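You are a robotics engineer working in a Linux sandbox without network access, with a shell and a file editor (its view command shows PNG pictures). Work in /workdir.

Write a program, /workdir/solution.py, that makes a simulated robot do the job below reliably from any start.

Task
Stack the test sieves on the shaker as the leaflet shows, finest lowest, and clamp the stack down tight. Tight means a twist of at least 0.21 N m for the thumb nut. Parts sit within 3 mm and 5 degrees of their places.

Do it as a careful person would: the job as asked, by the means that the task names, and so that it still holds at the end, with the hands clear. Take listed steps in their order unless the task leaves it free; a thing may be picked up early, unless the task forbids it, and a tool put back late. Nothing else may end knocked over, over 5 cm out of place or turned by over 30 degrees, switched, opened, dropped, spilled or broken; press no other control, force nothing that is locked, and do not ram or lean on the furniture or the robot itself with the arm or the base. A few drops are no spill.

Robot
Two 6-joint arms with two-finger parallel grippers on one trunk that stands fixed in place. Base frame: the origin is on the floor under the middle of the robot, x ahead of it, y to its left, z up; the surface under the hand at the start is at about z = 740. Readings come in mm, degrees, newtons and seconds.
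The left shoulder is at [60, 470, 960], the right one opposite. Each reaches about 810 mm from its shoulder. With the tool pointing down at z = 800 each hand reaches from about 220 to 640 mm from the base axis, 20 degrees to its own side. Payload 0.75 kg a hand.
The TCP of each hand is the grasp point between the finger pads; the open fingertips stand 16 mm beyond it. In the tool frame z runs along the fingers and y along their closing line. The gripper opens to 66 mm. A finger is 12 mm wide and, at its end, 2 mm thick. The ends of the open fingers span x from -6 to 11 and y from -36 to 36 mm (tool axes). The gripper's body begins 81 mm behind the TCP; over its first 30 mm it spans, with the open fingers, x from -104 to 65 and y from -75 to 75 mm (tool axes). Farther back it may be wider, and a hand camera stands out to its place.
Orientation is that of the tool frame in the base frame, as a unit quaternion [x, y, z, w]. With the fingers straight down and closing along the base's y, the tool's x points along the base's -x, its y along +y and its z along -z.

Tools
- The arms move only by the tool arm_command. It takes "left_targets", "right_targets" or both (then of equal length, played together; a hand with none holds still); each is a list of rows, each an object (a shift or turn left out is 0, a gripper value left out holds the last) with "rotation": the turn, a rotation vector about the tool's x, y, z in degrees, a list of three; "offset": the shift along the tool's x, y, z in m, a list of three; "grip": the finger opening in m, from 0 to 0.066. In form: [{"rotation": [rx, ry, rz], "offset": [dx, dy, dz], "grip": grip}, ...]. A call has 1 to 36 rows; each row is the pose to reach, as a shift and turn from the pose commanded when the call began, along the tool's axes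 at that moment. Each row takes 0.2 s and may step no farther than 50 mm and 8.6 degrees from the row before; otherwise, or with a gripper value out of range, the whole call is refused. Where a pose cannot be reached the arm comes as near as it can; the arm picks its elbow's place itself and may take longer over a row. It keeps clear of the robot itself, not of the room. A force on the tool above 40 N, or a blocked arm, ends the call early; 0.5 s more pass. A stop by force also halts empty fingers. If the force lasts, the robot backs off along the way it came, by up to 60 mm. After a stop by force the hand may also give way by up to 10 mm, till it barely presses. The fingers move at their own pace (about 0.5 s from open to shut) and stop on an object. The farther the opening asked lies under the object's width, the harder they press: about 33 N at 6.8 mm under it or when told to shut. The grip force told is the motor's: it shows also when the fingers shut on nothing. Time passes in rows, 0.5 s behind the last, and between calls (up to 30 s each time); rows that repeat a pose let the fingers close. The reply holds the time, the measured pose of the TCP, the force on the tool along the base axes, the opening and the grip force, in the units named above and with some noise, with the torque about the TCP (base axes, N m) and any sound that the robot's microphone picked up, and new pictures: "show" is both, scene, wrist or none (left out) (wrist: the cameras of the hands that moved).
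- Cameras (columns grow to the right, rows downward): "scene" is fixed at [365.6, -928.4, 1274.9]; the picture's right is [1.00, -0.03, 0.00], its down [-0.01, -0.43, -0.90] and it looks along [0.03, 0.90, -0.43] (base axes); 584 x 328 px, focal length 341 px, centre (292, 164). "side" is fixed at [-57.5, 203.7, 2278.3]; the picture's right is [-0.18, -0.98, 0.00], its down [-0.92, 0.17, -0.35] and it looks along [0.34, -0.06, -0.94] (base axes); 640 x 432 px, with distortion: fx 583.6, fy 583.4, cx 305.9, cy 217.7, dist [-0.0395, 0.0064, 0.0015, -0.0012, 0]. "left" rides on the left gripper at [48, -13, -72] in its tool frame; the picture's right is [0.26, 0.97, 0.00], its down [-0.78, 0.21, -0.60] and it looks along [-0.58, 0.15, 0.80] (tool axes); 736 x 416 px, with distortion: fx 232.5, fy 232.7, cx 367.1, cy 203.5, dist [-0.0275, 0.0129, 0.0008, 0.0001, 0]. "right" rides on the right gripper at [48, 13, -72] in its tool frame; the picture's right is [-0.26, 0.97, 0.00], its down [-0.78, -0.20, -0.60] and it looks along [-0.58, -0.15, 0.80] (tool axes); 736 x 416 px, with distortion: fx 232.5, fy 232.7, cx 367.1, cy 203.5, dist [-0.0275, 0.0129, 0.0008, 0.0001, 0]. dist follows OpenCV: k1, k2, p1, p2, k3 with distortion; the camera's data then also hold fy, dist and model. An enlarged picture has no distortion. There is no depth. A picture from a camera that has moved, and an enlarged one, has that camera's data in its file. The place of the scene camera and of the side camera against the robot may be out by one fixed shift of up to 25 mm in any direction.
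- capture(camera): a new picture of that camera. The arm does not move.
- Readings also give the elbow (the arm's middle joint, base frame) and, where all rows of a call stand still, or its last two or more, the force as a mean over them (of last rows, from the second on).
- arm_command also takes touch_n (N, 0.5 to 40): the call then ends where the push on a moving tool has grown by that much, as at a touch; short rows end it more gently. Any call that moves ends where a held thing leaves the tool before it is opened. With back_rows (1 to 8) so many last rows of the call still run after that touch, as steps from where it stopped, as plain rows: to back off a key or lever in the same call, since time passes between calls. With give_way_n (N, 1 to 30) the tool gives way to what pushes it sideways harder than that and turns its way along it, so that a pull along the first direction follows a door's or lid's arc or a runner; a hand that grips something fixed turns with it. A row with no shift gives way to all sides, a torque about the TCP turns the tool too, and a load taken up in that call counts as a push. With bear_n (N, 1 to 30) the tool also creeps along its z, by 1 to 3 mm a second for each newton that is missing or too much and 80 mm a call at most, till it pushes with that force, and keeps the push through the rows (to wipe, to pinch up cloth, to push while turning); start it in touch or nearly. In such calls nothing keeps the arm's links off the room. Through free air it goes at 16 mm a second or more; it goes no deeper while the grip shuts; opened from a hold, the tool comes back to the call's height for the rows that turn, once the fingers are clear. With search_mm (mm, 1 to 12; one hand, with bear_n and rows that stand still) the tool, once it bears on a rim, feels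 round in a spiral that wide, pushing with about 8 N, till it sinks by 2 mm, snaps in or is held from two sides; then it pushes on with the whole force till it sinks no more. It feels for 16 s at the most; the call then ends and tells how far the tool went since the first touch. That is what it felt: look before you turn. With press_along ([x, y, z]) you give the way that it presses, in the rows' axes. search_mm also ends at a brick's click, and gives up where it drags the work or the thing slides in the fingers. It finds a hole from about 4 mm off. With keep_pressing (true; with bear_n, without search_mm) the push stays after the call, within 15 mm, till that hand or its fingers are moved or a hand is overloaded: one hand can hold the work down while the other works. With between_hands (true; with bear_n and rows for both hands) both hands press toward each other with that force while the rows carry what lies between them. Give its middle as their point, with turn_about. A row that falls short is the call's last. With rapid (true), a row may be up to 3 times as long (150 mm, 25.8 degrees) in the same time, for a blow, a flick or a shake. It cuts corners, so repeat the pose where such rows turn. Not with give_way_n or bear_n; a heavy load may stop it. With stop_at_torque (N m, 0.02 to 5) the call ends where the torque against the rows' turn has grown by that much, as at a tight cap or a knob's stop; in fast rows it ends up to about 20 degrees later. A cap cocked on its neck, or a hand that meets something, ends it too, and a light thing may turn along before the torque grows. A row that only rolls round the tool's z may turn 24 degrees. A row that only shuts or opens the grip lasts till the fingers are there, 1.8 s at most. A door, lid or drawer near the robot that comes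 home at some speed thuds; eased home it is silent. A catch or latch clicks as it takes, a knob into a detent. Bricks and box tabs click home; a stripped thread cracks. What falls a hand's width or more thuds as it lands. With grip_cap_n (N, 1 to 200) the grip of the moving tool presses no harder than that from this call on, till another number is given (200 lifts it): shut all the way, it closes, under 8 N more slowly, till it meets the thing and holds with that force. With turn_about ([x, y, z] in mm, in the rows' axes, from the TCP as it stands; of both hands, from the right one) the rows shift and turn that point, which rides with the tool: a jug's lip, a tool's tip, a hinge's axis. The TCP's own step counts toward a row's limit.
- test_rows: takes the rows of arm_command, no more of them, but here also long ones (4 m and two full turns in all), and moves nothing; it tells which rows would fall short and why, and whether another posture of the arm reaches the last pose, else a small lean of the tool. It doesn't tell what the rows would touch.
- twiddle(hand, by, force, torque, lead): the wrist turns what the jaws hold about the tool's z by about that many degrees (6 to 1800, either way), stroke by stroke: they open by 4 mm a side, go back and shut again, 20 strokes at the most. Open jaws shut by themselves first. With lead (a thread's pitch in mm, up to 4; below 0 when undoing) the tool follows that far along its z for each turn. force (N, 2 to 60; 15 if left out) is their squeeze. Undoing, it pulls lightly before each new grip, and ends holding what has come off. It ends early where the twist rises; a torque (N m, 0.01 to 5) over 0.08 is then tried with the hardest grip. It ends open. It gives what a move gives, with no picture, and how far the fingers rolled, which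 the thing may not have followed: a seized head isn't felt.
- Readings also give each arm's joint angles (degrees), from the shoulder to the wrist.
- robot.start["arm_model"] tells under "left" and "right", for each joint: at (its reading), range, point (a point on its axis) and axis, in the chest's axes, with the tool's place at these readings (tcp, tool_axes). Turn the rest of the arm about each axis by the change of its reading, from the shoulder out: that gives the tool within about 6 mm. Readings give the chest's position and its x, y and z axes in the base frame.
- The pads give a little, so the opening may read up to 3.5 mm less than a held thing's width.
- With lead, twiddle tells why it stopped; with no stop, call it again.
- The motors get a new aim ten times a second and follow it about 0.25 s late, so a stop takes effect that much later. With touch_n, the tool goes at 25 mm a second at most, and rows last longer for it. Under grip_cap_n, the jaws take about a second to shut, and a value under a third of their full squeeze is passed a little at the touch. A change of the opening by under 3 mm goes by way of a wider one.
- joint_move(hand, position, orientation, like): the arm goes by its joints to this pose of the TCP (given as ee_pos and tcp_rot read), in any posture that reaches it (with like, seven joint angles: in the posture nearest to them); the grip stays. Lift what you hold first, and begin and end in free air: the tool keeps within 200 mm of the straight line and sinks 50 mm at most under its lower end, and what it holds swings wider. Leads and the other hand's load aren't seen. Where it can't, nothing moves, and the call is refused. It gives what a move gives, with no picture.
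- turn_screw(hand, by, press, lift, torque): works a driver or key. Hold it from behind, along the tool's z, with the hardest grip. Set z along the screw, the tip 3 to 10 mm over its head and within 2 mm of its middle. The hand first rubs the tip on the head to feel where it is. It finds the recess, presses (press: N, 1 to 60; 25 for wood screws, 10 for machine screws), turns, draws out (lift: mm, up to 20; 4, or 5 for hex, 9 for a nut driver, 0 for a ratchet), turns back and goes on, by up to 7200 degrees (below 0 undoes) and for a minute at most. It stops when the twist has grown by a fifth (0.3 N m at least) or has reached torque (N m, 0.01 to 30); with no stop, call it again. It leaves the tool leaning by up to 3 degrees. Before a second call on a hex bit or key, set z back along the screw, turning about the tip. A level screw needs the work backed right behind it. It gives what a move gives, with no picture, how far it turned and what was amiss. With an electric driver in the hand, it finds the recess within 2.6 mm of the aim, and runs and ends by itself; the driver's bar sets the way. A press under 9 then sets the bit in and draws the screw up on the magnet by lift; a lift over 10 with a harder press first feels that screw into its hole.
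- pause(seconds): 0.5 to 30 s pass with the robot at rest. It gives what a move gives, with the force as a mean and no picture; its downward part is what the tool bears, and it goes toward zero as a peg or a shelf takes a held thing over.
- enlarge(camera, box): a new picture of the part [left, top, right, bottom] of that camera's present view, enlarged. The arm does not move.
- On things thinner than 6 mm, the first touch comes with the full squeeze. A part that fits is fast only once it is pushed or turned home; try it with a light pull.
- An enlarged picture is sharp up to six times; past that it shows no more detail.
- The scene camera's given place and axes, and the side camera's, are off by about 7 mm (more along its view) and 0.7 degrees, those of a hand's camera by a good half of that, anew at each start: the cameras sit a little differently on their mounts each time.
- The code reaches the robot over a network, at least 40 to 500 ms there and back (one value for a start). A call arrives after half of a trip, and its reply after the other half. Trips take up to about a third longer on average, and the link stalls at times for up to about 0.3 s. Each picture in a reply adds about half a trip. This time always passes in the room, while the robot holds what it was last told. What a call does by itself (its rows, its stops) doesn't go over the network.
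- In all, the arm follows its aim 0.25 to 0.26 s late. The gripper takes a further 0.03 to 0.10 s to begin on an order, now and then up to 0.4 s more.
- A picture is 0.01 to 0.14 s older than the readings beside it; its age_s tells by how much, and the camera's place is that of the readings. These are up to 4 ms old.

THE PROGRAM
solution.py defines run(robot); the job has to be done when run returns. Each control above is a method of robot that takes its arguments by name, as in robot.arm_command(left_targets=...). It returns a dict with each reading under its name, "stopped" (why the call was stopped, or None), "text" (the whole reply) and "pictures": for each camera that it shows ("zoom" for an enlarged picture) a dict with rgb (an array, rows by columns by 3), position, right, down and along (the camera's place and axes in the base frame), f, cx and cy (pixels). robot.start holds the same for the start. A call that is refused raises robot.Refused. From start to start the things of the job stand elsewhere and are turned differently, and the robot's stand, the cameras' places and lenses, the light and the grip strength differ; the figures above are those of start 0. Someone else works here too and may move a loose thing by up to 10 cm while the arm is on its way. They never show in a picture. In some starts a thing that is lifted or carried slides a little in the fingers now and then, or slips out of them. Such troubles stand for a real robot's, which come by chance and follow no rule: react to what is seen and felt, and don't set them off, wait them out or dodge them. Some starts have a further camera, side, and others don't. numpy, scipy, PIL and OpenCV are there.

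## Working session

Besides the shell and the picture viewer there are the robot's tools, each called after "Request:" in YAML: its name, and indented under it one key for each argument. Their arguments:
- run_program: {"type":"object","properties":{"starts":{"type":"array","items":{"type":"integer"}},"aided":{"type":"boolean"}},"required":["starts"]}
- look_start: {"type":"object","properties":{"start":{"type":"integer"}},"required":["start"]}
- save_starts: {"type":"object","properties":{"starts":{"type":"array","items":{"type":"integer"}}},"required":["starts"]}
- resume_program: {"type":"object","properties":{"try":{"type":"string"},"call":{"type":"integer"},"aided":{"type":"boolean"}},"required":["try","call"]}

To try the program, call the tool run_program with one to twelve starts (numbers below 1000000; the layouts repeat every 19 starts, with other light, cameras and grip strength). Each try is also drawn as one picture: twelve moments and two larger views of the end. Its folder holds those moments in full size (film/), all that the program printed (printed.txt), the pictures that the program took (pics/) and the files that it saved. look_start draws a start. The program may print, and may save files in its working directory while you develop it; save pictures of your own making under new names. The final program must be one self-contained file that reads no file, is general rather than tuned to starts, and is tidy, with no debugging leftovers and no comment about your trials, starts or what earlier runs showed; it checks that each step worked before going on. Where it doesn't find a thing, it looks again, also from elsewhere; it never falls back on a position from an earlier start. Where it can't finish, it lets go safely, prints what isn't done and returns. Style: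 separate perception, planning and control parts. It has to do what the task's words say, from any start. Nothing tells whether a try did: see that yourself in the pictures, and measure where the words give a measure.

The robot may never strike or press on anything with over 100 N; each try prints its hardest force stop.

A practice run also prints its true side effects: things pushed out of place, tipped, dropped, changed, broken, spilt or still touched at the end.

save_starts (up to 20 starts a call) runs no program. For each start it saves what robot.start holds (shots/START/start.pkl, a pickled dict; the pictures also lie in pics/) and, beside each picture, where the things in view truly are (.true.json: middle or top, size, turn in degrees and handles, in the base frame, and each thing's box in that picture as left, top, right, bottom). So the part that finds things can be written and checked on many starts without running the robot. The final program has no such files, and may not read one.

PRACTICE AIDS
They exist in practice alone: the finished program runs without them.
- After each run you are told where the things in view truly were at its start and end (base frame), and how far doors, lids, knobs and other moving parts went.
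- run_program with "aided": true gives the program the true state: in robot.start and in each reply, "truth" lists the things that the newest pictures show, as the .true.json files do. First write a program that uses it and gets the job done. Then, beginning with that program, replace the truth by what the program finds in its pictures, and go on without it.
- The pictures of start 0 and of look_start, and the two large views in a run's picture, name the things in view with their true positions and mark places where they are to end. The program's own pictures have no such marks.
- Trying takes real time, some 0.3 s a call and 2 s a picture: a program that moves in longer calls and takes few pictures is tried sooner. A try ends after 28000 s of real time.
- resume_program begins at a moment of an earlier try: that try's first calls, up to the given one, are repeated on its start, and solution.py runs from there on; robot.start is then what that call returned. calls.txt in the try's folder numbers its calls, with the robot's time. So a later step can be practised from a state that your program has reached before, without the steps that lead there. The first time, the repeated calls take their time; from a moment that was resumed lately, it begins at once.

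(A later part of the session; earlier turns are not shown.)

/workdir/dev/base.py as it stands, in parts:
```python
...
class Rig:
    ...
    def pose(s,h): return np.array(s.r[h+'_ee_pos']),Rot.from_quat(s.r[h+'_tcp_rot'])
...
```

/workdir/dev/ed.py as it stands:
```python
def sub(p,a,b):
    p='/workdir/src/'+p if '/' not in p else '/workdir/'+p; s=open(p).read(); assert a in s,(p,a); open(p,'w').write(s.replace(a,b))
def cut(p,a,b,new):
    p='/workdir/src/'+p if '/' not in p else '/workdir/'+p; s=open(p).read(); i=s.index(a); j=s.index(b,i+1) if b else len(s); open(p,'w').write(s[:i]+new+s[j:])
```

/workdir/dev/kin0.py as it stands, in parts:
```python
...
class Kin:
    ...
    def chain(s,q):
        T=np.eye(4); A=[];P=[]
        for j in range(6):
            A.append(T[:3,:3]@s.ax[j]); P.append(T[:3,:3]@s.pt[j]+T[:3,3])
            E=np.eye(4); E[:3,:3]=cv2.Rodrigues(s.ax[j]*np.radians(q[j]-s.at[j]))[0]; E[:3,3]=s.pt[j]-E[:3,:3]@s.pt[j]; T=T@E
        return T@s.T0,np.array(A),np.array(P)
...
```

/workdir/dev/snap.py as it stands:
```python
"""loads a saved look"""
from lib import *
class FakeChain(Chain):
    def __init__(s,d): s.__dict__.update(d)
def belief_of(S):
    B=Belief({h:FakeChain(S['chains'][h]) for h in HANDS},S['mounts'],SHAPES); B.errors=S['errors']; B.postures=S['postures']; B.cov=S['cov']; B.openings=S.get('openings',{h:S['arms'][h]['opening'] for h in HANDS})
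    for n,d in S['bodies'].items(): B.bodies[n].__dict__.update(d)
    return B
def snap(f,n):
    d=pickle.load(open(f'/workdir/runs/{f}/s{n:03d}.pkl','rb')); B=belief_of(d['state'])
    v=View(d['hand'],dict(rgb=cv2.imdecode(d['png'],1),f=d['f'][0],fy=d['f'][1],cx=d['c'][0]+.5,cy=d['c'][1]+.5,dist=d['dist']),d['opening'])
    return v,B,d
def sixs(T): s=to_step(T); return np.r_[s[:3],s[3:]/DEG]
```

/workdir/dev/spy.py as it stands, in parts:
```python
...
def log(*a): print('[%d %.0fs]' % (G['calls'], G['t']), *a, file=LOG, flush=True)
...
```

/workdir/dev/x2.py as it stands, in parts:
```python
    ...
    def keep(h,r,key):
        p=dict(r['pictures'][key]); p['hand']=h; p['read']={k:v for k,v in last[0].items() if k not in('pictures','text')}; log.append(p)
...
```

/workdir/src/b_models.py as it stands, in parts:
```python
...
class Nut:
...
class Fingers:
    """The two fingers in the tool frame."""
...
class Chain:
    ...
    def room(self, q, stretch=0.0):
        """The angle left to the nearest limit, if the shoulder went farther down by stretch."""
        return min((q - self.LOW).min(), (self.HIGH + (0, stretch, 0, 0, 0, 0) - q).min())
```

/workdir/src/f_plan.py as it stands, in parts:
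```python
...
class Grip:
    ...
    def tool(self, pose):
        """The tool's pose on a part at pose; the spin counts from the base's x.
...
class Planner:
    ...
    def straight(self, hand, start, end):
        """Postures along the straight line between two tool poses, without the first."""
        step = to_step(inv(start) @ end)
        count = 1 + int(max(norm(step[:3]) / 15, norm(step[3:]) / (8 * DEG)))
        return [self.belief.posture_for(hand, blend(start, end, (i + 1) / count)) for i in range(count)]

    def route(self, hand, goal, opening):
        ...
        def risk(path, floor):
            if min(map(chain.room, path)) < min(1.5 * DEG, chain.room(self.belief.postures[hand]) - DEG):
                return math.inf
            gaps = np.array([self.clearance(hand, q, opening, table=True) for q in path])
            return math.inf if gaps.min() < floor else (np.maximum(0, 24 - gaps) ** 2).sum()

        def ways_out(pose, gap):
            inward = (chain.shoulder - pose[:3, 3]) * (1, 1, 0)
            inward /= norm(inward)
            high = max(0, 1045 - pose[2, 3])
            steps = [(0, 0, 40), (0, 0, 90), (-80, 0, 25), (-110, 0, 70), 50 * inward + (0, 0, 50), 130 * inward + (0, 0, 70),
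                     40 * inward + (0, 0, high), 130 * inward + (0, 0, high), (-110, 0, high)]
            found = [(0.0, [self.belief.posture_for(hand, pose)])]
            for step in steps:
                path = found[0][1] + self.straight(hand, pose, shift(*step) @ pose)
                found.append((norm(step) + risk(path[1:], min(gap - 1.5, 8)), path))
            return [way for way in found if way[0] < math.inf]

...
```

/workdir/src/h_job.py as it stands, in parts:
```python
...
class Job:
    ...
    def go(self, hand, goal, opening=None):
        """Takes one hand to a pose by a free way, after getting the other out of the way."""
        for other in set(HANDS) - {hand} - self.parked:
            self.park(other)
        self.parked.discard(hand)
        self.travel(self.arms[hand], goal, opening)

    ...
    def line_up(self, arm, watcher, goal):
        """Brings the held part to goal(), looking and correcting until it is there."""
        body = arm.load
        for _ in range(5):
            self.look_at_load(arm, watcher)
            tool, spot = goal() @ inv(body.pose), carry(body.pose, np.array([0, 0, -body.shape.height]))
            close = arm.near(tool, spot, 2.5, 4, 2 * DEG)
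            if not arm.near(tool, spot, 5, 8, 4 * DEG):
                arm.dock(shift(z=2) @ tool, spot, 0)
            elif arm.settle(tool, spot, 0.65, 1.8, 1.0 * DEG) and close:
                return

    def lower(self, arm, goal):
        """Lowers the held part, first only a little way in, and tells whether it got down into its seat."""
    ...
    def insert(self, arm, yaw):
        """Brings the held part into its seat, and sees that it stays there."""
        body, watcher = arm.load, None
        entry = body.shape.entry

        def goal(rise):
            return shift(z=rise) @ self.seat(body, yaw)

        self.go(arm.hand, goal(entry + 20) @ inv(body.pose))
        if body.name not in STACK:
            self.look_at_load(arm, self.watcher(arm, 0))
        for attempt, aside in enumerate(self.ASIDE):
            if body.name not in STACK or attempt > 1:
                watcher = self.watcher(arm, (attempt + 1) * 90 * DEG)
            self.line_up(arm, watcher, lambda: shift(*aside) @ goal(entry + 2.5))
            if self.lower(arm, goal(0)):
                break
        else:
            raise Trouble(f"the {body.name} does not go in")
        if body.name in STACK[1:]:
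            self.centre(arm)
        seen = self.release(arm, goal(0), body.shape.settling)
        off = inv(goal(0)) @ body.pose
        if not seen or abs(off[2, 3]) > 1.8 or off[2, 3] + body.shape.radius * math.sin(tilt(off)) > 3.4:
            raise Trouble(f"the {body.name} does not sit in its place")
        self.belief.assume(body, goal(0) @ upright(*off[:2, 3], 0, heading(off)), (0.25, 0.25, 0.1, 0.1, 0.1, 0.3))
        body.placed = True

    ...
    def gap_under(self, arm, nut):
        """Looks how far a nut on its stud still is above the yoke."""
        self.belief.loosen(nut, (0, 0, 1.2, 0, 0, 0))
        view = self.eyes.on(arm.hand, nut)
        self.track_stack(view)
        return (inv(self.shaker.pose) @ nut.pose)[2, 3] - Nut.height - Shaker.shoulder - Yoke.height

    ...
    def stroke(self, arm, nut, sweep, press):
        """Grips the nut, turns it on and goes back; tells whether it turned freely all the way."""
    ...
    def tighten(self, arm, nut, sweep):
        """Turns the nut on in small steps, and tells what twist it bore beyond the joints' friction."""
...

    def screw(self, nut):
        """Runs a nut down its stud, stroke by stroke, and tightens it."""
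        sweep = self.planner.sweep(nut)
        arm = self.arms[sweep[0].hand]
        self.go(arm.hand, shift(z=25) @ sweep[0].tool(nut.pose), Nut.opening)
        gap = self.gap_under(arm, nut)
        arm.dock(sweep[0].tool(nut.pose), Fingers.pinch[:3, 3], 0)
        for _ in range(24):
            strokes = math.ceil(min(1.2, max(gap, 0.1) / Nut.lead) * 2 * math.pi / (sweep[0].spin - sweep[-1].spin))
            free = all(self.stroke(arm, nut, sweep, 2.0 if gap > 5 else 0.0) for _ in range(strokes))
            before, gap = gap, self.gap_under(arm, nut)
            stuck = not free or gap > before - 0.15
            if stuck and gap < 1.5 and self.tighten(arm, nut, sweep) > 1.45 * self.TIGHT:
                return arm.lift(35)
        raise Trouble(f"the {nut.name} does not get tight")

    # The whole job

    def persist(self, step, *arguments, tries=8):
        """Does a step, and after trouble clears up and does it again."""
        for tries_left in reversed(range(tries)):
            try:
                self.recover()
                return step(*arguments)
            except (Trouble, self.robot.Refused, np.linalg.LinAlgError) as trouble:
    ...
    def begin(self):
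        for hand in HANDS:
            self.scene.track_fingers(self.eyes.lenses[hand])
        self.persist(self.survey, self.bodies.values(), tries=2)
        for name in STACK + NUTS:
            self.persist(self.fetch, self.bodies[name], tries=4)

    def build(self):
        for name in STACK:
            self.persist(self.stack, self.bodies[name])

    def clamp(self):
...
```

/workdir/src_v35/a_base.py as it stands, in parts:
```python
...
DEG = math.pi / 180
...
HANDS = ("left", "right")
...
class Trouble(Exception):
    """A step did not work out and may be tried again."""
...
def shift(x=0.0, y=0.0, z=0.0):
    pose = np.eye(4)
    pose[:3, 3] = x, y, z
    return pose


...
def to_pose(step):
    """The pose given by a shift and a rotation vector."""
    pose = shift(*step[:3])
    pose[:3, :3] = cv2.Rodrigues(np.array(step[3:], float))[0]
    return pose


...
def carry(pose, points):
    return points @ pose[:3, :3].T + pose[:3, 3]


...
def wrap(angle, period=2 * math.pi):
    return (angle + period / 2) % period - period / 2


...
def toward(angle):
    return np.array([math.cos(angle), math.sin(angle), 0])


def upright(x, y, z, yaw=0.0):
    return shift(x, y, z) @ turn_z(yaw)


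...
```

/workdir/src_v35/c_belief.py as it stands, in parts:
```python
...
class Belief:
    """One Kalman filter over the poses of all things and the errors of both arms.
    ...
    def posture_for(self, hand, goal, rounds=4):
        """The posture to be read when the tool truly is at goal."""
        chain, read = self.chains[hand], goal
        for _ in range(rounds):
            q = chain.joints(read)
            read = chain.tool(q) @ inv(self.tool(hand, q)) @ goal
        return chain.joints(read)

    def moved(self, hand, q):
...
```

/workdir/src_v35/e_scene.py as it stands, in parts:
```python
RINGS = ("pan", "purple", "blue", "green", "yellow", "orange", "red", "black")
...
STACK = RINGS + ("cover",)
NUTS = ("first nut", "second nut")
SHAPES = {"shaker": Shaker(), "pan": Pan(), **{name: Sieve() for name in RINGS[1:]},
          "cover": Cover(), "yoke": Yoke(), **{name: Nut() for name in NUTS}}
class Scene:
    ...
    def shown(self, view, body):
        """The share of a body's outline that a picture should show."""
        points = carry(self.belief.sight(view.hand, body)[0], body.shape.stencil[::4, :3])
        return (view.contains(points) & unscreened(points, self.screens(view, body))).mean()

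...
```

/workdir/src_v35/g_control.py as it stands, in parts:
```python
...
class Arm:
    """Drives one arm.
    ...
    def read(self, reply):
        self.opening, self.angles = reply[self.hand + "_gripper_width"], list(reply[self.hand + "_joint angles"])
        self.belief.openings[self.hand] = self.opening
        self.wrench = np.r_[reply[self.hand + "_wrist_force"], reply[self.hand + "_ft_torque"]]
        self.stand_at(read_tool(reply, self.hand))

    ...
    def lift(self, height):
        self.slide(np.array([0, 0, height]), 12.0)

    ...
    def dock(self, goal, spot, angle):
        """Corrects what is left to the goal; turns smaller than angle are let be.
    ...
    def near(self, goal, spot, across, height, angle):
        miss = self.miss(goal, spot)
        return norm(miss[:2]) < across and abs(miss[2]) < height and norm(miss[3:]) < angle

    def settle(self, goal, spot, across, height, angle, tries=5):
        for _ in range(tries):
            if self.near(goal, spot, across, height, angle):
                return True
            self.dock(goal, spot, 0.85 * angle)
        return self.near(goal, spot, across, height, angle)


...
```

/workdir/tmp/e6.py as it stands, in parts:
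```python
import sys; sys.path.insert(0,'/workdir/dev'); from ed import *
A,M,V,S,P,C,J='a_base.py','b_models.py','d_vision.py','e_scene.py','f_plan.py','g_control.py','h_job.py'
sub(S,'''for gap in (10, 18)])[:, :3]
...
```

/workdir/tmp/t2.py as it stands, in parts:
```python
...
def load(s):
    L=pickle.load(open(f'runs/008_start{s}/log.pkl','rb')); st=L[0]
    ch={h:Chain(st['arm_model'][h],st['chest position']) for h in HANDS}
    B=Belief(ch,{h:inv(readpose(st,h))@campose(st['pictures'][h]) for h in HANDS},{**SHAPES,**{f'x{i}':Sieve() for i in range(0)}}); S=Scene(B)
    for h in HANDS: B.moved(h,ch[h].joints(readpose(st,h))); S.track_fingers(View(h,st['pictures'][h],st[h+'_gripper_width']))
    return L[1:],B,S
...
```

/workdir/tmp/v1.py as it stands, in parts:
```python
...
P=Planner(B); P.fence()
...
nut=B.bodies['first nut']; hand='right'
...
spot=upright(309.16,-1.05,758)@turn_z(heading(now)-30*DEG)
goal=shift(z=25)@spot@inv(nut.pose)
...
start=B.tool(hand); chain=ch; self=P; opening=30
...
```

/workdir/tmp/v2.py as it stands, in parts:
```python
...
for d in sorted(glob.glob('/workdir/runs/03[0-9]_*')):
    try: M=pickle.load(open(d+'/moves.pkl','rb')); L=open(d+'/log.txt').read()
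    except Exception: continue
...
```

View /workdir/tmp/a.png

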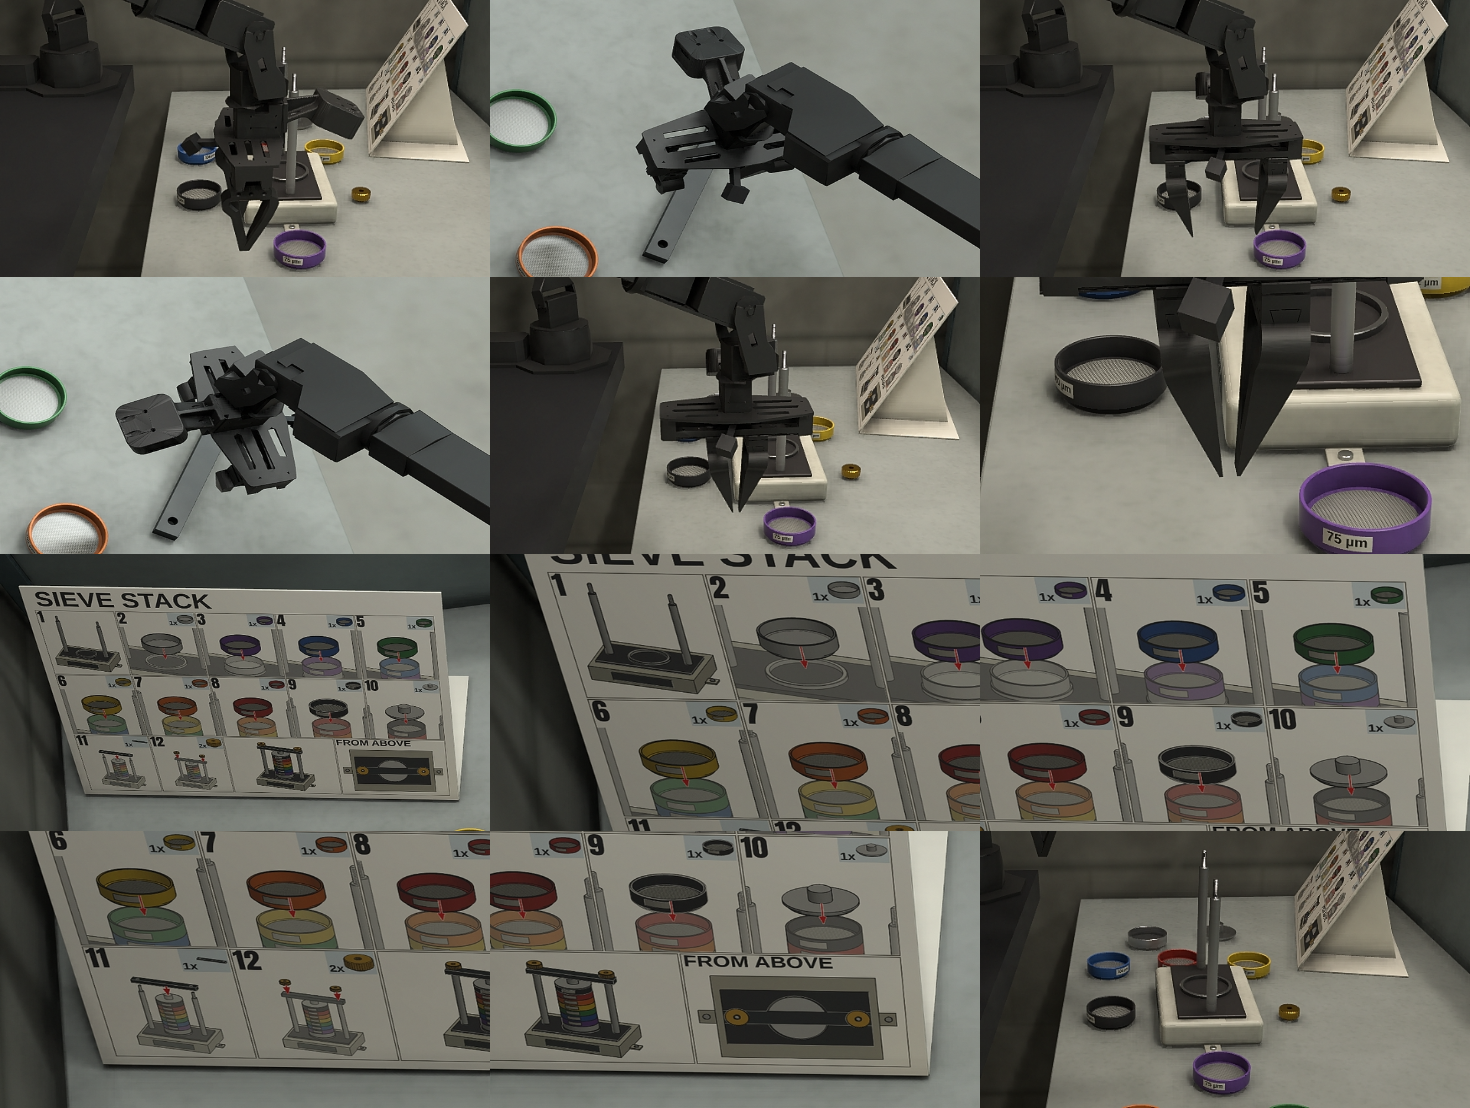

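```bash
cd /workdir; grep -E "TROUBLE|Traceback" runs/0[23][0-9]_*/log.txt | sed 's/runs\///; s/\/log.txt//' | cut -c1-190 | grep -v "no free way" | head -80
```

```text
021_start8:[390 559s] TROUBLE the yoke does not sit in its place
021_start8:[394 570s] TROUBLE the yoke is not where it was
021_start8:[422 622s] TROUBLE a pose is out of reach
021_start8:[450 674s] TROUBLE a pose is out of reach
021_start8:[478 725s] TROUBLE a pose is out of reach
021_start8:[506 775s] TROUBLE a pose is out of reach
021_start8:[534 826s] TROUBLE a pose is out of reach
021_start8:[562 876s] TROUBLE a pose is out of reach
021_start8:[590 927s] TROUBLE a pose is out of reach
021_start8:[618 979s] TROUBLE a pose is out of reach
021_start8:[618 979s] Traceback (most recent call last):
028_start1:[280 510s] TROUBLE Stopped('the right arm stopped: stopped (right hand): the force on the tool passed its limit at 53 N (the readings are from after the stop); the commanded pose 
028_start13:[311 442s] TROUBLE Trouble('the black does not sit in its place')
028_start13:[371 522s] TROUBLE Stopped('the right arm stopped: stopped in row 8 (right hand): the held thing left the tool; the commanded pose is now the measured one')
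028_start16:[274 401s] TROUBLE Trouble('the red is not where it was')
028_start16:[384 576s] TROUBLE Trouble('the yoke is not in the hand')
028_start16:[416 650s] TROUBLE Trouble('the yoke is not in the hand')
028_start16:[461 718s] TROUBLE Trouble('a pose is out of reach')
028_start16:[503 780s] TROUBLE Trouble('a pose is out of reach')
028_start16:[539 848s] TROUBLE Trouble('a pose is out of reach')
028_start16:[569 913s] TROUBLE Trouble('a pose is out of reach')
028_start16:[601 973s] TROUBLE Trouble('a pose is out of reach')
028_start16:[633 1038s] TROUBLE Trouble('a pose is out of reach')
028_start16:[633 1038s] Traceback (most recent call last):
028_start18:[24 52s] TROUBLE Trouble('the pan is not where it was')
028_start3:[45 75s] TROUBLE Trouble('the pan does not sit in its place')
028_start3:[427 574s] TROUBLE Trouble('the yoke does not go in')
028_start3:[711 996s] TROUBLE Trouble('the first nut does not go in')
028_start4:[71 142s] TROUBLE Trouble('the blue is not where it was')
028_start5:[100 164s] TROUBLE Trouble('the green is not where it was')
028_start5:[319 495s] TROUBLE Trouble('the yoke is not in the hand')
028_start5:[349 558s] TROUBLE Trouble('a pose is out of reach')
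028_start5:[377 615s] TROUBLE Trouble('a pose is out of reach')
028_start5:[405 673s] TROUBLE Trouble('a pose is out of reach')
028_start5:[433 730s] TROUBLE Trouble('a pose is out of reach')
028_start5:[461 788s] TROUBLE Trouble('a pose is out of reach')
028_start5:[489 845s] TROUBLE Trouble('a pose is out of reach')
028_start5:[517 902s] TROUBLE Trouble('a pose is out of reach')
028_start5:[517 902s] Traceback (most recent call last):
028_start9:[104 161s] TROUBLE Trouble('the blue does not sit in its place')
028_start9:[161 251s] TROUBLE Trouble('the yellow is not where it was')
033_start15:[48 83s] TROUBLE Trouble('the pan does not sit in its place')
033_start15:[302 447s] TROUBLE Trouble('the black is not where it was')
033_start16:[63 100s] TROUBLE Trouble('the pan does not sit in its place')
033_start16:[158 229s] TROUBLE Trouble('the blue is not where it was')
033_start18:[76 110s] TROUBLE Trouble('the pan does not sit in its place')
033_start3:[31 59s] Traceback (most recent call last):
033_start5:[20 39s] TROUBLE Trouble('the pan is not where it was')
033_start7:[120 192s] TROUBLE Trouble('the yellow is not where it was')
035_start0:[181 300s] TROUBLE Stopped('the left arm stopped: stopped in row 9 (left hand): the held thing left the tool; the commanded pose is now the measured one')
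035_start0:[348 557s] TROUBLE Trouble('the first nut does not come within reach')
035_start0:[534 839s] TROUBLE Trouble('the first nut does not come within reach')
035_start0:[712 1111s] TROUBLE Trouble('the first nut does not come within reach')
035_start0:[894 1398s] TROUBLE Trouble('the first nut does not come within reach')
035_start0:[1078 1684s] TROUBLE Trouble('the first nut does not come within reach')
035_start0:[1260 1975s] TROUBLE Trouble('the first nut does not come within reach')
035_start0:[1440 2266s] TROUBLE Trouble('the first nut does not come within reach')
035_start0:[1440 2266s] Traceback (most recent call last):
035_start0:Traceback (most recent call last):
035_start11:[22 59s] TROUBLE Trouble('the yellow is not where it was')
035_start11:[213 473s] TROUBLE Trouble('the second nut does not come within reach')
035_start11:[403 905s] TROUBLE Trouble('the second nut does not come within reach')
035_start11:[586 1299s] TROUBLE Trouble('the second nut does not come within reach')
035_start11:[775 1746s] TROUBLE Trouble('the second nut does not come within reach')
035_start11:[962 2167s] TROUBLE Trouble('the second nut does not come within reach')
035_start11:[1143 2589s] TROUBLE Stopped('the left arm stopped: stopped (left hand): the held thing left the tool; the commanded pose is now the measured one')
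035_start11:[1143 2589s] Traceback (most recent call last):
035_start11:Traceback (most recent call last):
035_start12:[44 83s] TROUBLE Stopped('the left arm stopped: stopped (left hand): the held thing left the tool; the commanded pose is now the measured one')
035_start12:[49 88s] TROUBLE in recover Trouble('the pan is not in the hand')
035_start12:[59 99s] Traceback (most recent call last):
035_start17:[199 361s] TROUBLE Trouble('the second nut does not come within reach')
035_start17:[357 645s] TROUBLE Trouble('the second nut does not come within reach')
035_start17:[512 919s] TROUBLE Trouble('the second nut does not come within reach')
035_start17:[669 1193s] TROUBLE Trouble('the second nut does not come within reach')
035_start17:[825 1477s] TROUBLE Trouble('the second nut does not come within reach')
035_start17:[983 1760s] TROUBLE Trouble('the second nut does not come within reach')
035_start17:[1140 2044s] TROUBLE Trouble('the second nut does not come within reach')
035_start17:[1300 2330s] TROUBLE Trouble('the second nut does not come within reach')
035_start17:[1300 2330s] Traceback (most recent call last):
```

```bash
cd /workdir; for p in "028_start13 371" "035_start0 181" "039_start36 54" "039_start40 254"; do set -- $p; echo "=== $1"; grep -n "^\[$2 .*TROUBLE" runs/$1/log.txt | head -1 | cut -d: -f1 | while read n; do sed -n "$((n-9)),$((n+22))p" runs/$1/log.txt | grep -v "track.*OK" | cut -c1-170; done; done
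```

```text
=== 028_start13
[365 514s]   dock [ -0.43   0.74 -29.46   0.15   0.31   0.02] -> [-0.97 -0.08 -0.55 -0.02 -0.01  0.  ]
[366 514s]   look 99 right [  0.   0. 503. 284.]
[367 516s]   sink 17.7 [ 0.32 -0.99  0.57 -0.1  -0.04 -0.15] F [ 1.4   1.1   3.   -0.01  0.05 -0.03] w 43.8
[370 518s]   look 100 right [  0.   0. 545. 308.]
[370 518s]  set_down right 
[371 522s]    REPLY arm_command stopped in row 8 (right hand): the held thing left the tool; the commanded pose is now the measured one ['stopped in row 8 (right hand): t
[371 522s] TROUBLE Stopped('the right arm stopped: stopped in row 8 (right hand): the held thing left the tool; the commanded pose is now the measured one')
[373 523s]   look 101 right [  0.   0. 545. 308.]
[373 523s]     track yoke FAIL sup 0.19 sh 0.18 sc 0.10 [ 0.43  0.15  0.72  0.12  4.58 -3.67]
[373 523s]  stack yoke
[373 523s]  park right
[376 531s]   look 102 left [160   0 576 235]
[378 534s]   look 103 left [160   0 576 235]
[380 540s]   look 104 left [160   0 576 235]
[382 543s]   look 105 left [160   0 576 235]
[382 543s]  park left
[385 549s]   look 106 right [160   0 576 235]
[385 549s]     adopt yoke [ 395.2  -448.79  754.  ] sc 0.87
[385 549s] MOVE yoke  right twist 0 lean 16 spin 81 turn -6 cost 11.5 [355.79  56.54] 1.8s
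[385 549s]  pick yoke right
[387 555s]   look 107 right [ 59.   0. 508. 254.]
[389 558s]   dock [  0.16  -0.01 -28.89   0.08   0.18  -0.33] -> [-1.81  0.36  0.24  0.34  0.27  0.08]
=== 035_start0
[173 290s]   look 55 left [254. 104. 570. 282.]
[175 292s]   dock [ -0.27   0.29 -27.68   0.11  -0.13   0.12] -> [-0.92  1.03 -0.12  0.25  0.43 -0.25]
[176 292s]   look 56 left [230.  80. 627. 304.]
[177 293s]   sink 17.1 [ 1.29  0.08  1.03 -0.13 -0.44  0.33] F [-0.3  -0.1   3.4   0.06  0.1   0.  ] w 20.1
[180 295s]   look 57 left [233.  63. 674. 313.]
[181 300s]    REPLY arm_command stopped in row 9 (left hand): the held thing left the tool; the commanded pose is now the measured one ['stopped in row 9 (left hand): the
[181 300s] TROUBLE Stopped('the left arm stopped: stopped in row 9 (left hand): the held thing left the tool; the commanded pose is now the measured one')
[183 301s]   look 58 left [231.  65. 672. 314.]
[183 301s]     track pan FAIL sup 0.22 sh 0.53 sc 0.10 [ 0.12 -0.21  0.45 -0.75 -0.01  0.18]
[185 303s]  move_away first nut
[185 303s]  lasso_out first nut
[187 308s]   look 59 left [265.  74. 424. 164.]
[187 308s] HOOK first nut left margin 17.2 lean -36 spin 42 [-7.3   8.23 19.  ]
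[187 308s] DRAG [628.    72.87 758.  ] [  0. 170.   0.] []
[189 316s]   look 60 left [160   0 576 235]
[191 318s]   look 61 left [160   0 576 235]
[191 318s]     adopt pan [465.36 391.29 764.  ] sc 0.64
[191 318s] MOVE pan  left twist 90 lean -36 spin 285 turn 117 cost 1.3 None 0.1s
[191 318s]  pick pan left
[193 323s]   look 62 left [254. 102. 568. 279.]
=== 039_start36
[45 76s]   look 13 left [223.  63. 665. 312.]
[47 78s]   dock [ 2.44  0.18  1.02  0.08 -0.53  0.26] -> [-2.56  0.55 -1.7   0.26  0.07  0.05]
[49 80s]   dock [-2.56  0.55 -1.7   0.26  0.07  0.05] -> [ 0.42  0.35 -0.63 -0.05  0.02  0.16]
[50 80s]   sink 17.6 [0.3  0.59 0.14 0.12 0.04 0.32] F [ 0.3  -0.3   3.3  -0.01  0.12 -0.09] w 20.0
[53 83s]   look 14 left [240.  68. 682. 317.]
[53 83s]  insert left 
[54 87s]    REPLY arm_command stopped in row 8 (left hand): the held thing left the tool; the commanded pose is now the measured one ['stopped in row 8 (left hand): the h
[54 87s] TROUBLE Stopped('the left arm stopped: stopped in row 8 (left hand): the held thing left the tool; the commanded pose is now the measured one')
[56 88s]   look 15 left [236.  68. 677. 318.]
[56 88s]     track pan FAIL sup 0.43 sh 0.50 sc 0.24 [  1.76  -2.5  -11.23 -21.68   3.93  -4.66]
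[58 91s]  stack pan
[60 95s]   look 16 left [160   0 576 235]
[60 95s]     adopt pan [560.04 389.4  764.  ] sc 0.55
[60 95s] MOVE pan  left twist 90 lean -20 spin 225 turn -90 cost 1.9 None 0.3s
[60 95s]  pick pan left
[62 100s]   look 17 left [248.  80. 597. 277.]
[64 102s]   dock [  3.46  -0.8  -27.71   0.     0.08  -0.11] -> [-1.78  1.75 -0.24  0.21 -0.11  0.17]
[65 102s]   look 18 left [222.  54. 663. 304.]
[67 104s]   dock [-1.43  2.26 -0.09  0.25 -0.15  0.3 ] -> [-0.19 -0.52  0.68  0.11 -0.18  0.22]
[68 104s]   sink 16.3 [-0.27  0.66 -0.68  0.07  0.1   0.05] F [ 0.7  -0.3   3.   -0.01  0.15 -0.07] w 20.1
[71 107s]   look 19 left [235.  67. 677. 316.]
=== 039_start40
[243 346s]   look 62 left [183.  16. 546. 222.]
[245 348s]   dock [ -0.83  -0.77 -27.62   0.17   0.21  -0.42] -> [ 0.25  1.11  0.24 -0.12 -0.42  0.5 ]
[246 348s]   look 63 left [144.  13. 585. 263.]
[248 351s]   dock [ 0.32  1.73  1.83  0.01 -0.49  0.49] -> [ 0.12 -1.57 -1.53 -0.25 -0.33  0.65]
[250 353s]   dock [ 0.12 -1.57 -1.53 -0.25 -0.33  0.65] -> [-0.19  0.27  0.3  -0.43 -0.16  0.47]
[251 354s]   sink 16.7 [ 0.09  0.29 -0.1   0.04  0.13  0.01] F [ 2.2   1.4   3.1   0.04  0.11 -0.09] w 43.8
[254 357s]   look 64 left [143.  24. 584. 273.]
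[254 357s] TROUBLE Trouble('the cover is not in the hand')
[255 357s]   look 65 left [143.  24. 584. 273.]
[257 361s]  stack cover
[259 367s]   look 66 left [160   0 576 235]
[261 369s]   look 67 left [160   0 576 235]
[263 374s]   look 68 left [160   0 576 235]
[263 374s]     adopt cover [584.77 676.65 767.  ] sc 0.67
[263 374s] MOVE cover  left twist 0 lean 0 spin 30 turn -60 cost 0.8 None 0.1s
[263 374s]  pick cover left
[265 378s]   look 69 left [177.  18. 544. 226.]
[267 381s]   dock [ -1.24  -1.62 -26.04   0.02  -0.22   0.07] -> [-1.72  1.76 -0.61  0.16  0.01  0.01]
[268 381s]   look 70 left [148.  11. 590. 261.]
[270 383s]   dock [-2.14  2.26 -0.26  0.21  0.02 -0.01] -> [ 0.59  0.34 -0.92  0.14  0.1  -0.03]
[271 384s]   sink 17.9 [ 1.82  1.03  1.76  0.24 -0.66 -0.13] F [-3.5  -1.2   3.    0.04  0.13 -0.15] w 44.0
[274 387s]   look 71 left [142.  29. 584. 279.]
```

```bash
cd /workdir; cat > tmp/v4.py <<'E'
import pickle,glob,re,numpy as np
np.set_printoptions(precision=0,suppress=True)
for d in sorted(glob.glob('/workdir/runs/0[23][0-9]_*')):
    try: L=open(d+'/log.txt').read().splitlines()
    except Exception: continue
    for i,l in enumerate(L):
        m=re.search(r'TROUBLE.*the (.*) is not where it was',l)
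        if not m: continue
        name=m.group(1)
        looks=[int(re.search(r'look (\d+)',x).group(1)) for x in L[:i] if '  look ' in x]
        try: S=pickle.load(open(d+'/s%03d.pkl'%looks[-2],'rb'))['state']
        except Exception: continue
        a=S['bodies'][name]['pose']; sh=S['bodies']['shaker']['pose'][:2,3]
        nxt=[x for x in L[i-4:] if 'adopt '+name in x]
        if a is None or not nxt: print(d[-12:],name,'?'); continue
        b=np.array(re.search(r'\[([-\d. ]+)\] sc',nxt[0]).group(1).split(),float)
        picked=sum(('  pick '+name) in x or (' pick '+name) in x for x in L[:i])
        print(d[-12:],name,'shaker',sh,a[:2,3],'->',b[:2],'d',b[:2]-a[:2,3],'%.0f'%np.linalg.norm(b[:2]-a[:2,3]),'picks',picked,l.split(']')[0])
E
python tmp/v4.py
```

```text
s/021_start8 yoke ?
/028_start16 red shaker [493.  41.] [333. 401.] -> [336. 340.] d [  4. -60.] 60 picks 1 [274 401s
/028_start18 pan shaker [538.  40.] [476. 317.] -> [539. 361.] d [62. 43.] 76 picks 1 [24 52s
s/028_start4 blue shaker [495.  40.] [348. 442.] -> [376. 531.] d [28. 90.] 94 picks 1 [71 142s
s/028_start5 green shaker [489. 139.] [ 355. -338.] -> [ 318. -385.] d [-37. -47.] 60 picks 1 [100 164s
s/028_start9 yellow shaker [492.  86.] [522. 296.] -> [470. 296.] d [-52.   0.] 52 picks 1 [161 251s
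/033_start15 black shaker [536.  92.] [353.  57.] -> [386.   5.] d [ 34. -52.] 62 picks 2 [302 447s
/033_start16 blue shaker [493.  43.] [354. 203.] -> [417. 235.] d [63. 32.] 71 picks 1 [158 229s
s/033_start5 pan shaker [490. 138.] [514. 485.] -> [474. 559.] d [-40.  74.] 84 picks 1 [20 39s
s/033_start7 yellow shaker [489.  93.] [584. 275.] -> [639. 230.] d [ 55. -45.] 71 picks 1 [120 192s
/035_start11 yellow shaker [496.  30.] [576. 224.] -> [647. 285.] d [71. 61.] 94 picks 1 [22 59s
s/038_start0 first nut ?
/039_start36 yoke shaker [542.  89.] [ 574. -354.] -> [ 523. -386.] d [-51. -31.] 59 picks 0 [390 516s
/039_start38 purple shaker [497.  91.] [ 497. -105.] -> [ 475. -154.] d [-22. -49.] 54 picks 1 [49 76s
/039_start44 first nut shaker [488.  39.] [290. -52.] -> [280. -49.] d [-10.   3.] 10 picks 1 [530 809s
/039_start50 black shaker [489.  41.] [303. -44.] -> [ 327. -140.] d [ 24. -95.] 98 picks 2 [274 400s
```

```bash
cd /workdir; cat tmp/p3.py | head -40; head -c 900 tmp/truth0.json; ls shots | tr '\n' ' '; cat dev/ed.py dev/build.py
```

```text
import sys,time; sys.path.insert(0,'/workdir/dev')
from snap import *
names=list(STACK)+['yoke']+list(NUTS)
def truth_belief(s):
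    S=pickle.load(open('/workdir/runs/013_start1/mark_pan.pkl','rb')); B=belief_of(S)
    for h in HANDS: B.errors[h]*=0
    T=json.load(open(f'/workdir/tmp/truth{s}.json')); sh=pickle.load(open('/workdir/tmp/shakers.pkl','rb'))[s]
    B.bodies['shaker'].pose=upright(round((sh[0]-40)/50)*50+40,round((sh[1]-40)/50)*50+40,785.5)
    for n,t in zip(names,T):
        B.bodies[n].pose=upright(*t['centre'][:2],740+SHAPES[n].height,(t['yaw']+(90 if n in RINGS else 0))*DEG); B.bodies[n].label_known=n in RINGS[1:]
    return B
if __name__=='__main__':
  for s in range(19):
    B=truth_belief(s); P=Planner(B); P.fence()
    for n in names:
        b=B.bodies[n]; d=min(norm(b.pose[:2,3]-c.shoulder[:2]) for c in B.chains.values())
        if d>640:
            R=P.ranked(b,P.grips(b.shape,P.spins_on(b,b.pose)),b.pose)
            print(s,n,b.pose[:2,3],round(d),len(R),[(round(c,1),g.hand,round(g.lean/DEG),round(g.spin/DEG)) for c,g in R[:2]])
        if n in RINGS: b.pose=b.pose@shift(z=-500)
[{"name": "catch pan", "centre": [408.0, 396.0, 752.0], "size": [77.0, 77.0, 24.0], "yaw": 129.0, "tilt": 0, "foot_top_z": [740.0, 764.0], "box": [188, 249, 218, 279]}, {"name": "test sieve", "centre": [492.0, -106.0, 752.0], "size": [77.0, 77.0, 24.0], "yaw": -23.0, "tilt": 0, "foot_top_z": [740.0, 764.0], "box": [366, 190, 394, 218]}, {"name": "test sieve", "centre": [334.0, 263.0, 752.0], "size": [77.0, 77.0, 24.0], "yaw": -137.0, "tilt": 0, "foot_top_z": [740.0, 764.0], "box": [249, 275, 272, 297]}, {"name": "test sieve", "centre": [561.0, -237.0, 752.0], "size": [77.0, 77.0, 24.0], "yaw": 145.0, "tilt": 0, "foot_top_z": [740.0, 764.0], "box": [406, 160, 434, 188]}, {"name": "test sieve", "centre": [585.0, 254.0, 752.0], "size": [77.0, 77.0, 24.0], "yaw": -15.0, "tilt": 0, "foot_top_z": [740.0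, 764.0], "box": [233, 181, 261, 208]}, {"name": "test sieve", "centre": [380.0, -232.0, 7520 1 10 11 12 13 14 15 16 17 18 2 3 4 5 6 7 8 9 def sub(p,a,b):
    p='/workdir/src/'+p if '/' not in p else '/workdir/'+p; s=open(p).read(); assert a in s,(p,a); open(p,'w').write(s.replace(a,b))
def cut(p,a,b,new):
    p='/workdir/src/'+p if '/' not in p else '/workdir/'+p; s=open(p).read(); i=s.index(a); j=s.index(b,i+1) if b else len(s); open(p,'w').write(s[:i]+new+s[j:])
"""build.py [extra.py]: joins the modules, and a development tail, into solution.py"""
import sys,glob
s=''.join(open(f).read() for f in sorted(glob.glob('/workdir/src/*.py'))).rstrip()+'\n'
for f in sys.argv[1:]: s+='\n\n'+open('/workdir/dev/'+f).read()
open('/workdir/solution.py','w').write(s); compile(s,'s','exec'); print(len(s.splitlines()),'lines')
```

```bash
cd /workdir; cp -r src src_v39; cat > tmp/w1.py <<'E'
import sys; sys.path.insert(0,'/workdir/dev')
from ed import *
sub('f_plan.py','''            found = [(0.0, [self.belief.posture_for(hand, pose)])]
            for step in steps:
                path = found[0][1] + self.straight(hand, pose, shift(*step) @ pose)
                found.append((norm(step) + risk(path[1:], min(gap - 1.5, 8)), path))
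''','''            sidesteps = [100 * toward(angle) + (0, 0, 45) for angle in self.SPINS[::3]] if gap < self.WIDE else []
            found = [(0.0, [self.belief.posture_for(hand, pose)])]
            for step, detour in [(step, 0) for step in steps] + [(step, 250) for step in sidesteps]:
                path = found[0][1] + self.straight(hand, pose, shift(*step) @ pose)
                found.append((detour + norm(step) + risk(path[1:], min(gap - 1.5, 8)), path))
''')
sub('h_job.py','''        """Brings the held part to goal(), looking and correcting until it is there."""''','''        """Brings the held part to goal(), looking and correcting, and tells whether it got there."""''')
sub('h_job.py','''            close = arm.near(tool, spot, 2.5, 4, 2 * DEG)
''','''            if arm.chain.room(self.belief.posture_for(arm.hand, tool)) < 0:
                raise Trouble(f"the {body.name} does not reach its place as it lies in the fingers")
            close = arm.near(tool, spot, 2.5, 4, 2 * DEG)
''')
sub('h_job.py','''            elif arm.settle(tool, spot, 0.65, 1.8, 1.0 * DEG) and close:
                return
''','''            elif arm.settle(tool, spot, 0.65, 1.8, 1.0 * DEG) and close:
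                break
        return arm.near(tool, spot, 2.5, 4, 2 * DEG)
''')
sub('h_job.py','''            self.line_up(arm, watcher, lambda: shift(*aside) @ goal(entry + 2.5))
            if self.lower(arm, goal(0)):
''','''            if self.line_up(arm, watcher, lambda: shift(*aside) @ goal(entry + 2.5)) and self.lower(arm, goal(0)):
''')
cut('h_job.py','''    def screw(self, nut):''','''    # The whole job''','''    def screw(self, nut):
        """Runs a nut down its stud, stroke by stroke, and tightens it.

        A twist that is only a little over the one asked for has to be felt twice.
        """
        sweep = self.planner.sweep(nut)
        arm, twists = self.arms[sweep[0].hand], [0.0]
        self.go(arm.hand, shift(z=25) @ sweep[0].tool(nut.pose), Nut.opening)
        gap = self.gap_under(arm, nut)
        arm.dock(sweep[0].tool(nut.pose), Fingers.pinch[:3, 3], 0)
        for _ in range(24):
            strokes = math.ceil(min(1.2, max(gap, 0.1) / Nut.lead) * 2 * math.pi / (sweep[0].spin - sweep[-1].spin))
            free = all(self.stroke(arm, nut, sweep, 2.0 if gap > 5 else 0.0) for _ in range(strokes))
            before, gap = gap, self.gap_under(arm, nut)
            if gap < 1.5 and (not free or gap > before - 0.15):
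                twists.append(self.tighten(arm, nut, sweep))
                if twists[-1] > 1.45 * self.TIGHT or min(twists[-2:]) > 1.15 * self.TIGHT:
                    return arm.lift(35)
        raise Trouble(f"the {nut.name} does not get tight")

''')
E
python tmp/w1.py; python tmp/v1.py | head -20 | tail -5
cat > dev/mock.py <<'E'
"""mock.py first last [helper moves]: the whole job on an ideal robot, to find dead ends of the planner"""
import sys,time,copy,traceback; sys.path.insert(0,'/workdir/dev')
from lib import *
names=list(STACK)+['yoke']+list(NUTS)
W={}; OUT=[]; V=int(__import__('os').environ.get('V',0))
def log(*a):
    OUT.append(' '.join(map(str,a)))
    if V: print(*a,flush=True)
def hook(cls,name):
    def deco(f):
        old=getattr(cls,name); setattr(cls,name,lambda self,*a,**k:f(old,self,*a,**k))
    return deco
class Robot:
    class Refused(Exception): pass
def arrive(arm):
    arm.q=arm.plan; arm.belief.moved(arm.hand,arm.q); arm.aim_known=True; W['calls']+=1
    if arm.chain.room(arm.q)<-6*DEG and W['room']>-6: log('  LIMIT',arm.hand,arm.q/DEG)
    W['room']=arm.chain.room(arm.q)/DEG
@hook(Arm,'play')
def _(old,self,aims,grip=None,**o):
    self.shut=self.shut if grip is None else grip==0
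    if grip is not None: self.opening=self.belief.openings[self.hand]=grip if grip or not self.load else self.opening
    arrive(self)
Arm.glide=lambda self,aim:arrive(self)
Arm.feel_down=lambda self:None
@hook(Eyes,'picture')
def _(old,self,hand,box=None):
    v=copy.copy(self.lenses[hand])
    if box is not None:
        k=v.size[0]/(box[2]-box[0]); v.focal=v.focal*k; v.centre=(v.centre-box[:2])*k
    return v
def there(body): return norm(W['true'][body.name][:2,3]-body.pose[:2,3])<(45 if W.get('raked')==body.name else 15)
def helper(job,body):
    rng=W['rng']; P=job.planner; old=W['true'][body.name]; keep={n:b.pose for n,b in job.bodies.items()}
    for n in names:
        if not job.bodies[n].placed and not job.bodies[n].holder: job.bodies[n].pose=W['true'][n]
    back,P.backdrop=P.backdrop,None
    for _ in range(200):
        new=shift(*rng.uniform(50,100)*toward(rng.uniform(0,7)))@old
        pts=carry(new,body.shape.stencil[:,:3])*(1,1,0)+(0,0,746)
        if pts[:,0].min()>255 and (pts[:,0].max()<690 or new[1,3]<keep['shaker'][1,3]) and P.gap(pts,(body,))>10: W['true'][body.name]=new; log('HELPER',body.name,old[:2,3],'->',new[:2,3]); break
    P.backdrop=back
    for n,p in keep.items(): job.bodies[n].pose=p
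@hook(Job,'approach')
def _(old,self,body,*a):
    if body.name in W['victims'] and W['rng'].random()<.8: W['victims'].remove(body.name); helper(self,body)
    old(self,body,*a)
@hook(Scene,'track')
def _(old,self,view,body,*a,**k):
    if body.name in ('shaker','fingers') or body.placed or body.holder: return True
    if not there(body): return False
    body.pose=body.pose.copy(); body.pose[:2,3]=W['true'][body.name][:2,3]; return True
@hook(Scene,'track_load')
def _(old,self,view,body):
    W['held']+=1
    if W['held']==2 and W['rng'].random()<.08:
        s=W['rng'].normal(size=6)*(2,.3,2,1.5*DEG,5*DEG,2*DEG); body.pose=Fingers.pinch@to_pose(s)@inv(Fingers.pinch)@body.pose; log('SLIP',body.name)
    return True
@hook(Job,'hold')
def _(old,self,arm,body,pose,doubt):
    old(self,arm,body,pose@to_pose(W['rng'].normal(size=6)*(.7,.7,.7,.7*DEG,.7*DEG,.5*DEG)),doubt); arm.opening=self.belief.openings[arm.hand]=body.shape.width-.5; W['held']=0
@hook(Job,'release')
def _(old,self,arm,rest,spread):
    W['true'][arm.load.name]=rest; return old(self,arm,rest,spread)
@hook(Belief,'assume')
def _(old,self,body,pose,spread,holder=None):
    if spread[0]==18: W['true'][body.name]=shift(*W['rng'].normal(size=2)*5)@pose; W['raked']=body.name
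    old(self,body,pose,spread,holder)
@hook(Scene,'sweep')
def _(old,self,view):
    for n in ['shaker']+names:
        b=self.bodies[n]
        if b.placed or b.holder or n!='shaker' and self.bodies['shaker'].pose is None: continue
        if b.pose is not None and self.shown(view,b)>.8 and not there(b): b.pose=None
        if b.pose is None:
            b.pose=W['true'][n]; b.label_known=False
            if n in RINGS: b.pose=upright(*b.pose[:3,3])
            if self.shown(view,b)<(.4 if n=='shaker' else .7): b.pose=None
@hook(Scene,'read_label')
def _(old,self,view,body):
    if W['rng'].random()<.8: body.pose=W['true'][body.name]; body.label_known=True
Job.gap_under=lambda self,arm,nut:0.
Job.tighten=lambda self,*a:.5
@hook(Planner,'move')
def _(old,self,body,*a):
    m=old(self,body,*a); g=m.grip; W['worst']=max(W['worst'],m.cost)
    log('MOVE',body.name,body.pose[:2,3],g.hand,'twist %.0f lean %.0f spin %.0f turn %.0f cost %.1f'%(g.twist/DEG,g.lean/DEG,g.spin/DEG,wrap(m.turn)/DEG,m.cost),None if m.spot is None else m.spot[:2,3]); return m
for _n in ('move_away','hook_out','rake_out'):
    def _h(old,self,body,_n=_n):
        p=body.pose[:2,3]; r=old(self,body)
        if r is not False: log(_n.upper(),body.name,p,'->',None if body.pose is None else body.pose[:2,3])
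        return r
    hook(Job,_n)(_h)
@hook(Job,'persist')
def _(old,self,step,*a,**k):
    def logged(*a):
        try: return step(*a)
        except Trouble as e:
            fr=[f.name for f in traceback.extract_tb(e.__traceback__) if f.name not in('<lambda>','_','_h','logged')]
            log('TROUBLE',e,'@','>'.join(fr)); raise
    return old(self,logged,*a,**k)
@hook(Job,'recover')
def _(old,self):
    try: old(self)
    except Trouble as e: log('TROUBLE in recover',e); raise
def trial(seed,moves):
    s=seed%19; rng=np.random.default_rng(seed); OUT.clear()
    r=Robot(); r.start=pickle.load(open(f'/workdir/shots/{s}/start.pkl','rb'))
    T=json.load(open(f'/workdir/tmp/truth{s}.json')); sh=pickle.load(open('/workdir/tmp/shakers.pkl','rb'))[s]
    off=shift(*rng.normal(size=2)*4)
    true={'shaker':off@upright(round((sh[0]-40)/50)*50+40,round((sh[1]-40)/50)*50+40,785.5)}
    for n,t in zip(names,T): true[n]=off@upright(*t['centre'][:2],740+SHAPES[n].height,(t['yaw']+(90 if n in RINGS else 0))*DEG)
    W.clear(); W.update(true=true,rng=rng,calls=0,room=0,held=0,worst=0,victims=list(rng.choice(names,moves,replace=False)))
    job=Job(r)
    for h in HANDS: job.belief.errors[h][:24]=rng.normal(size=24)*Belief.SPREAD[:24]*.8
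    t=time.process_time(); res='ok'
    try: job.begin(); job.build(); job.clamp(); [job.persist(job.park,h,tries=3) for h in HANDS]
    except Trouble as e: res='FAIL '+str(e)
    except Exception: res='CRASH '+traceback.format_exc()[-400:]
    odd=[l for l in OUT if l.startswith(('TROUBLE','  LIMIT')) and 'not where it was' not in l]
    print(seed,'L%d'%s,res,'odd',len(odd),'worst %.0f'%W['worst'],'%.0fs'%(time.process_time()-t),sorted(set(odd))[:3] or '',flush=True)
    open(f'/workdir/tmp/mock/{seed}.txt','w').write('\n'.join(OUT)+'\n')
    return job
if __name__=='__main__':
    for seed in range(int(sys.argv[1]),int(sys.argv[2])): trial(seed,int(sys.argv[3]) if len(sys.argv)>3 else 3)
E
mkdir -p tmp/mock; export OMP_NUM_THREADS=1 OPENBLAS_NUM_THREADS=1; V=1 python dev/mock.py 0 1
```

```text
right [-32.9   72.39  30.58 -10.8   71.9   60.53] [ 548.   -119.5   784.51]
end [-61.8   53.57  66.93  -3.06  50.77  -0.63] 27.43330082590932
None 18.84285163281669 24.999973999254735
58
left 18.84285163281669 24.999973999254735
MOVE pan [408.5  395.47] left twist 90 lean 0 spin 255 turn -75 cost 1.6 None
HELPER pan [408.5  395.47] -> [456.74 431.03]
TROUBLE the pan is not where it was @ stack>take>pick>approach>come_down>find_again
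MOVE pan [456.74 431.03] left twist 90 lean 0 spin 255 turn -75 cost 1.6 None
MOVE purple [ 492.5  -106.53] right twist -90 lean 35 spin 202 turn -67 cost 4.1 None
MOVE blue [334.5  262.47] left twist 90 lean 0 spin 313 turn -133 cost 1.4 None
MOVE green [ 561.5  -237.53] right twist -90 lean 35 spin 190 turn -55 cost 4.5 None
HELPER green [ 561.5  -237.53] -> [ 628.49 -167.93]
TROUBLE the green is not where it was @ stack>take>pick>approach>come_down>find_again
MOVE green [ 628.49 -167.93] right twist -90 lean 35 spin 190 turn -55 cost 4.7 None
MOVE yellow [585.5  253.47] left twist -90 lean 0 spin 420 turn 105 cost 1.0 None
MOVE orange [ 380.5  -232.53] right twist -90 lean 42 spin 409 turn 86 cost 4.7 None
MOVE red [461.5  271.47] left twist -90 lean 0 spin 390 turn 120 cost 1.0 None
SLIP red
MOVE black [341.5   76.47] left twist 90 lean 0 spin 193 turn -28 cost 0.9 None
MOVE cover [550.5  437.47] left twist 0 lean 16 spin 0 turn -45 cost 1.2 None
RAKE_OUT first nut [621.5   71.47] -> [602.21 -83.88]
MOVE yoke [ 444.5  -385.53] right twist 0 lean 0 spin -36 turn 141 cost 3.3 [305.5  -46.53]
MOVE yoke [305.82 -46.13] left twist 0 lean 24 spin 285 turn -15 cost 1.7 None
MOVE second nut [ 302.5  -266.53] right twist 0 lean 30 spin 105 turn -60 cost 2.1 None
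HELPER second nut [ 302.5  -266.53] -> [ 282.04 -204.37]
TROUBLE the second nut is not where it was @ stack>take>pick>approach>come_down>find_again
MOVE second nut [ 282.04 -204.37] right twist 0 lean 30 spin 105 turn -60 cost 2.0 None
MOVE first nut [602.21 -83.88] right twist 0 lean 24 spin 30 turn 15 cost 3.0 [305.5   55.47]
MOVE first nut [305.8  55.9] left twist 0 lean 8 spin 300 turn 15 cost 0.3 None
0 L0 ok odd 0 worst 5 63s 
```

```bash
cd /workdir; export OMP_NUM_THREADS=1 OPENBLAS_NUM_THREADS=1; (python dev/mock.py 1 20 5 > tmp/mockA.txt 2>&1 &) ; python dev/mock.py 20 39 5 > tmp/mockB.txt 2>&1; sleep 60; cat tmp/mockA.txt tmp/mockB.txt | cut -c1-330
```

```text
Still running in the background as job /tmp/bash_jobs.1000/89a8d02427ed (pid 9218).
```

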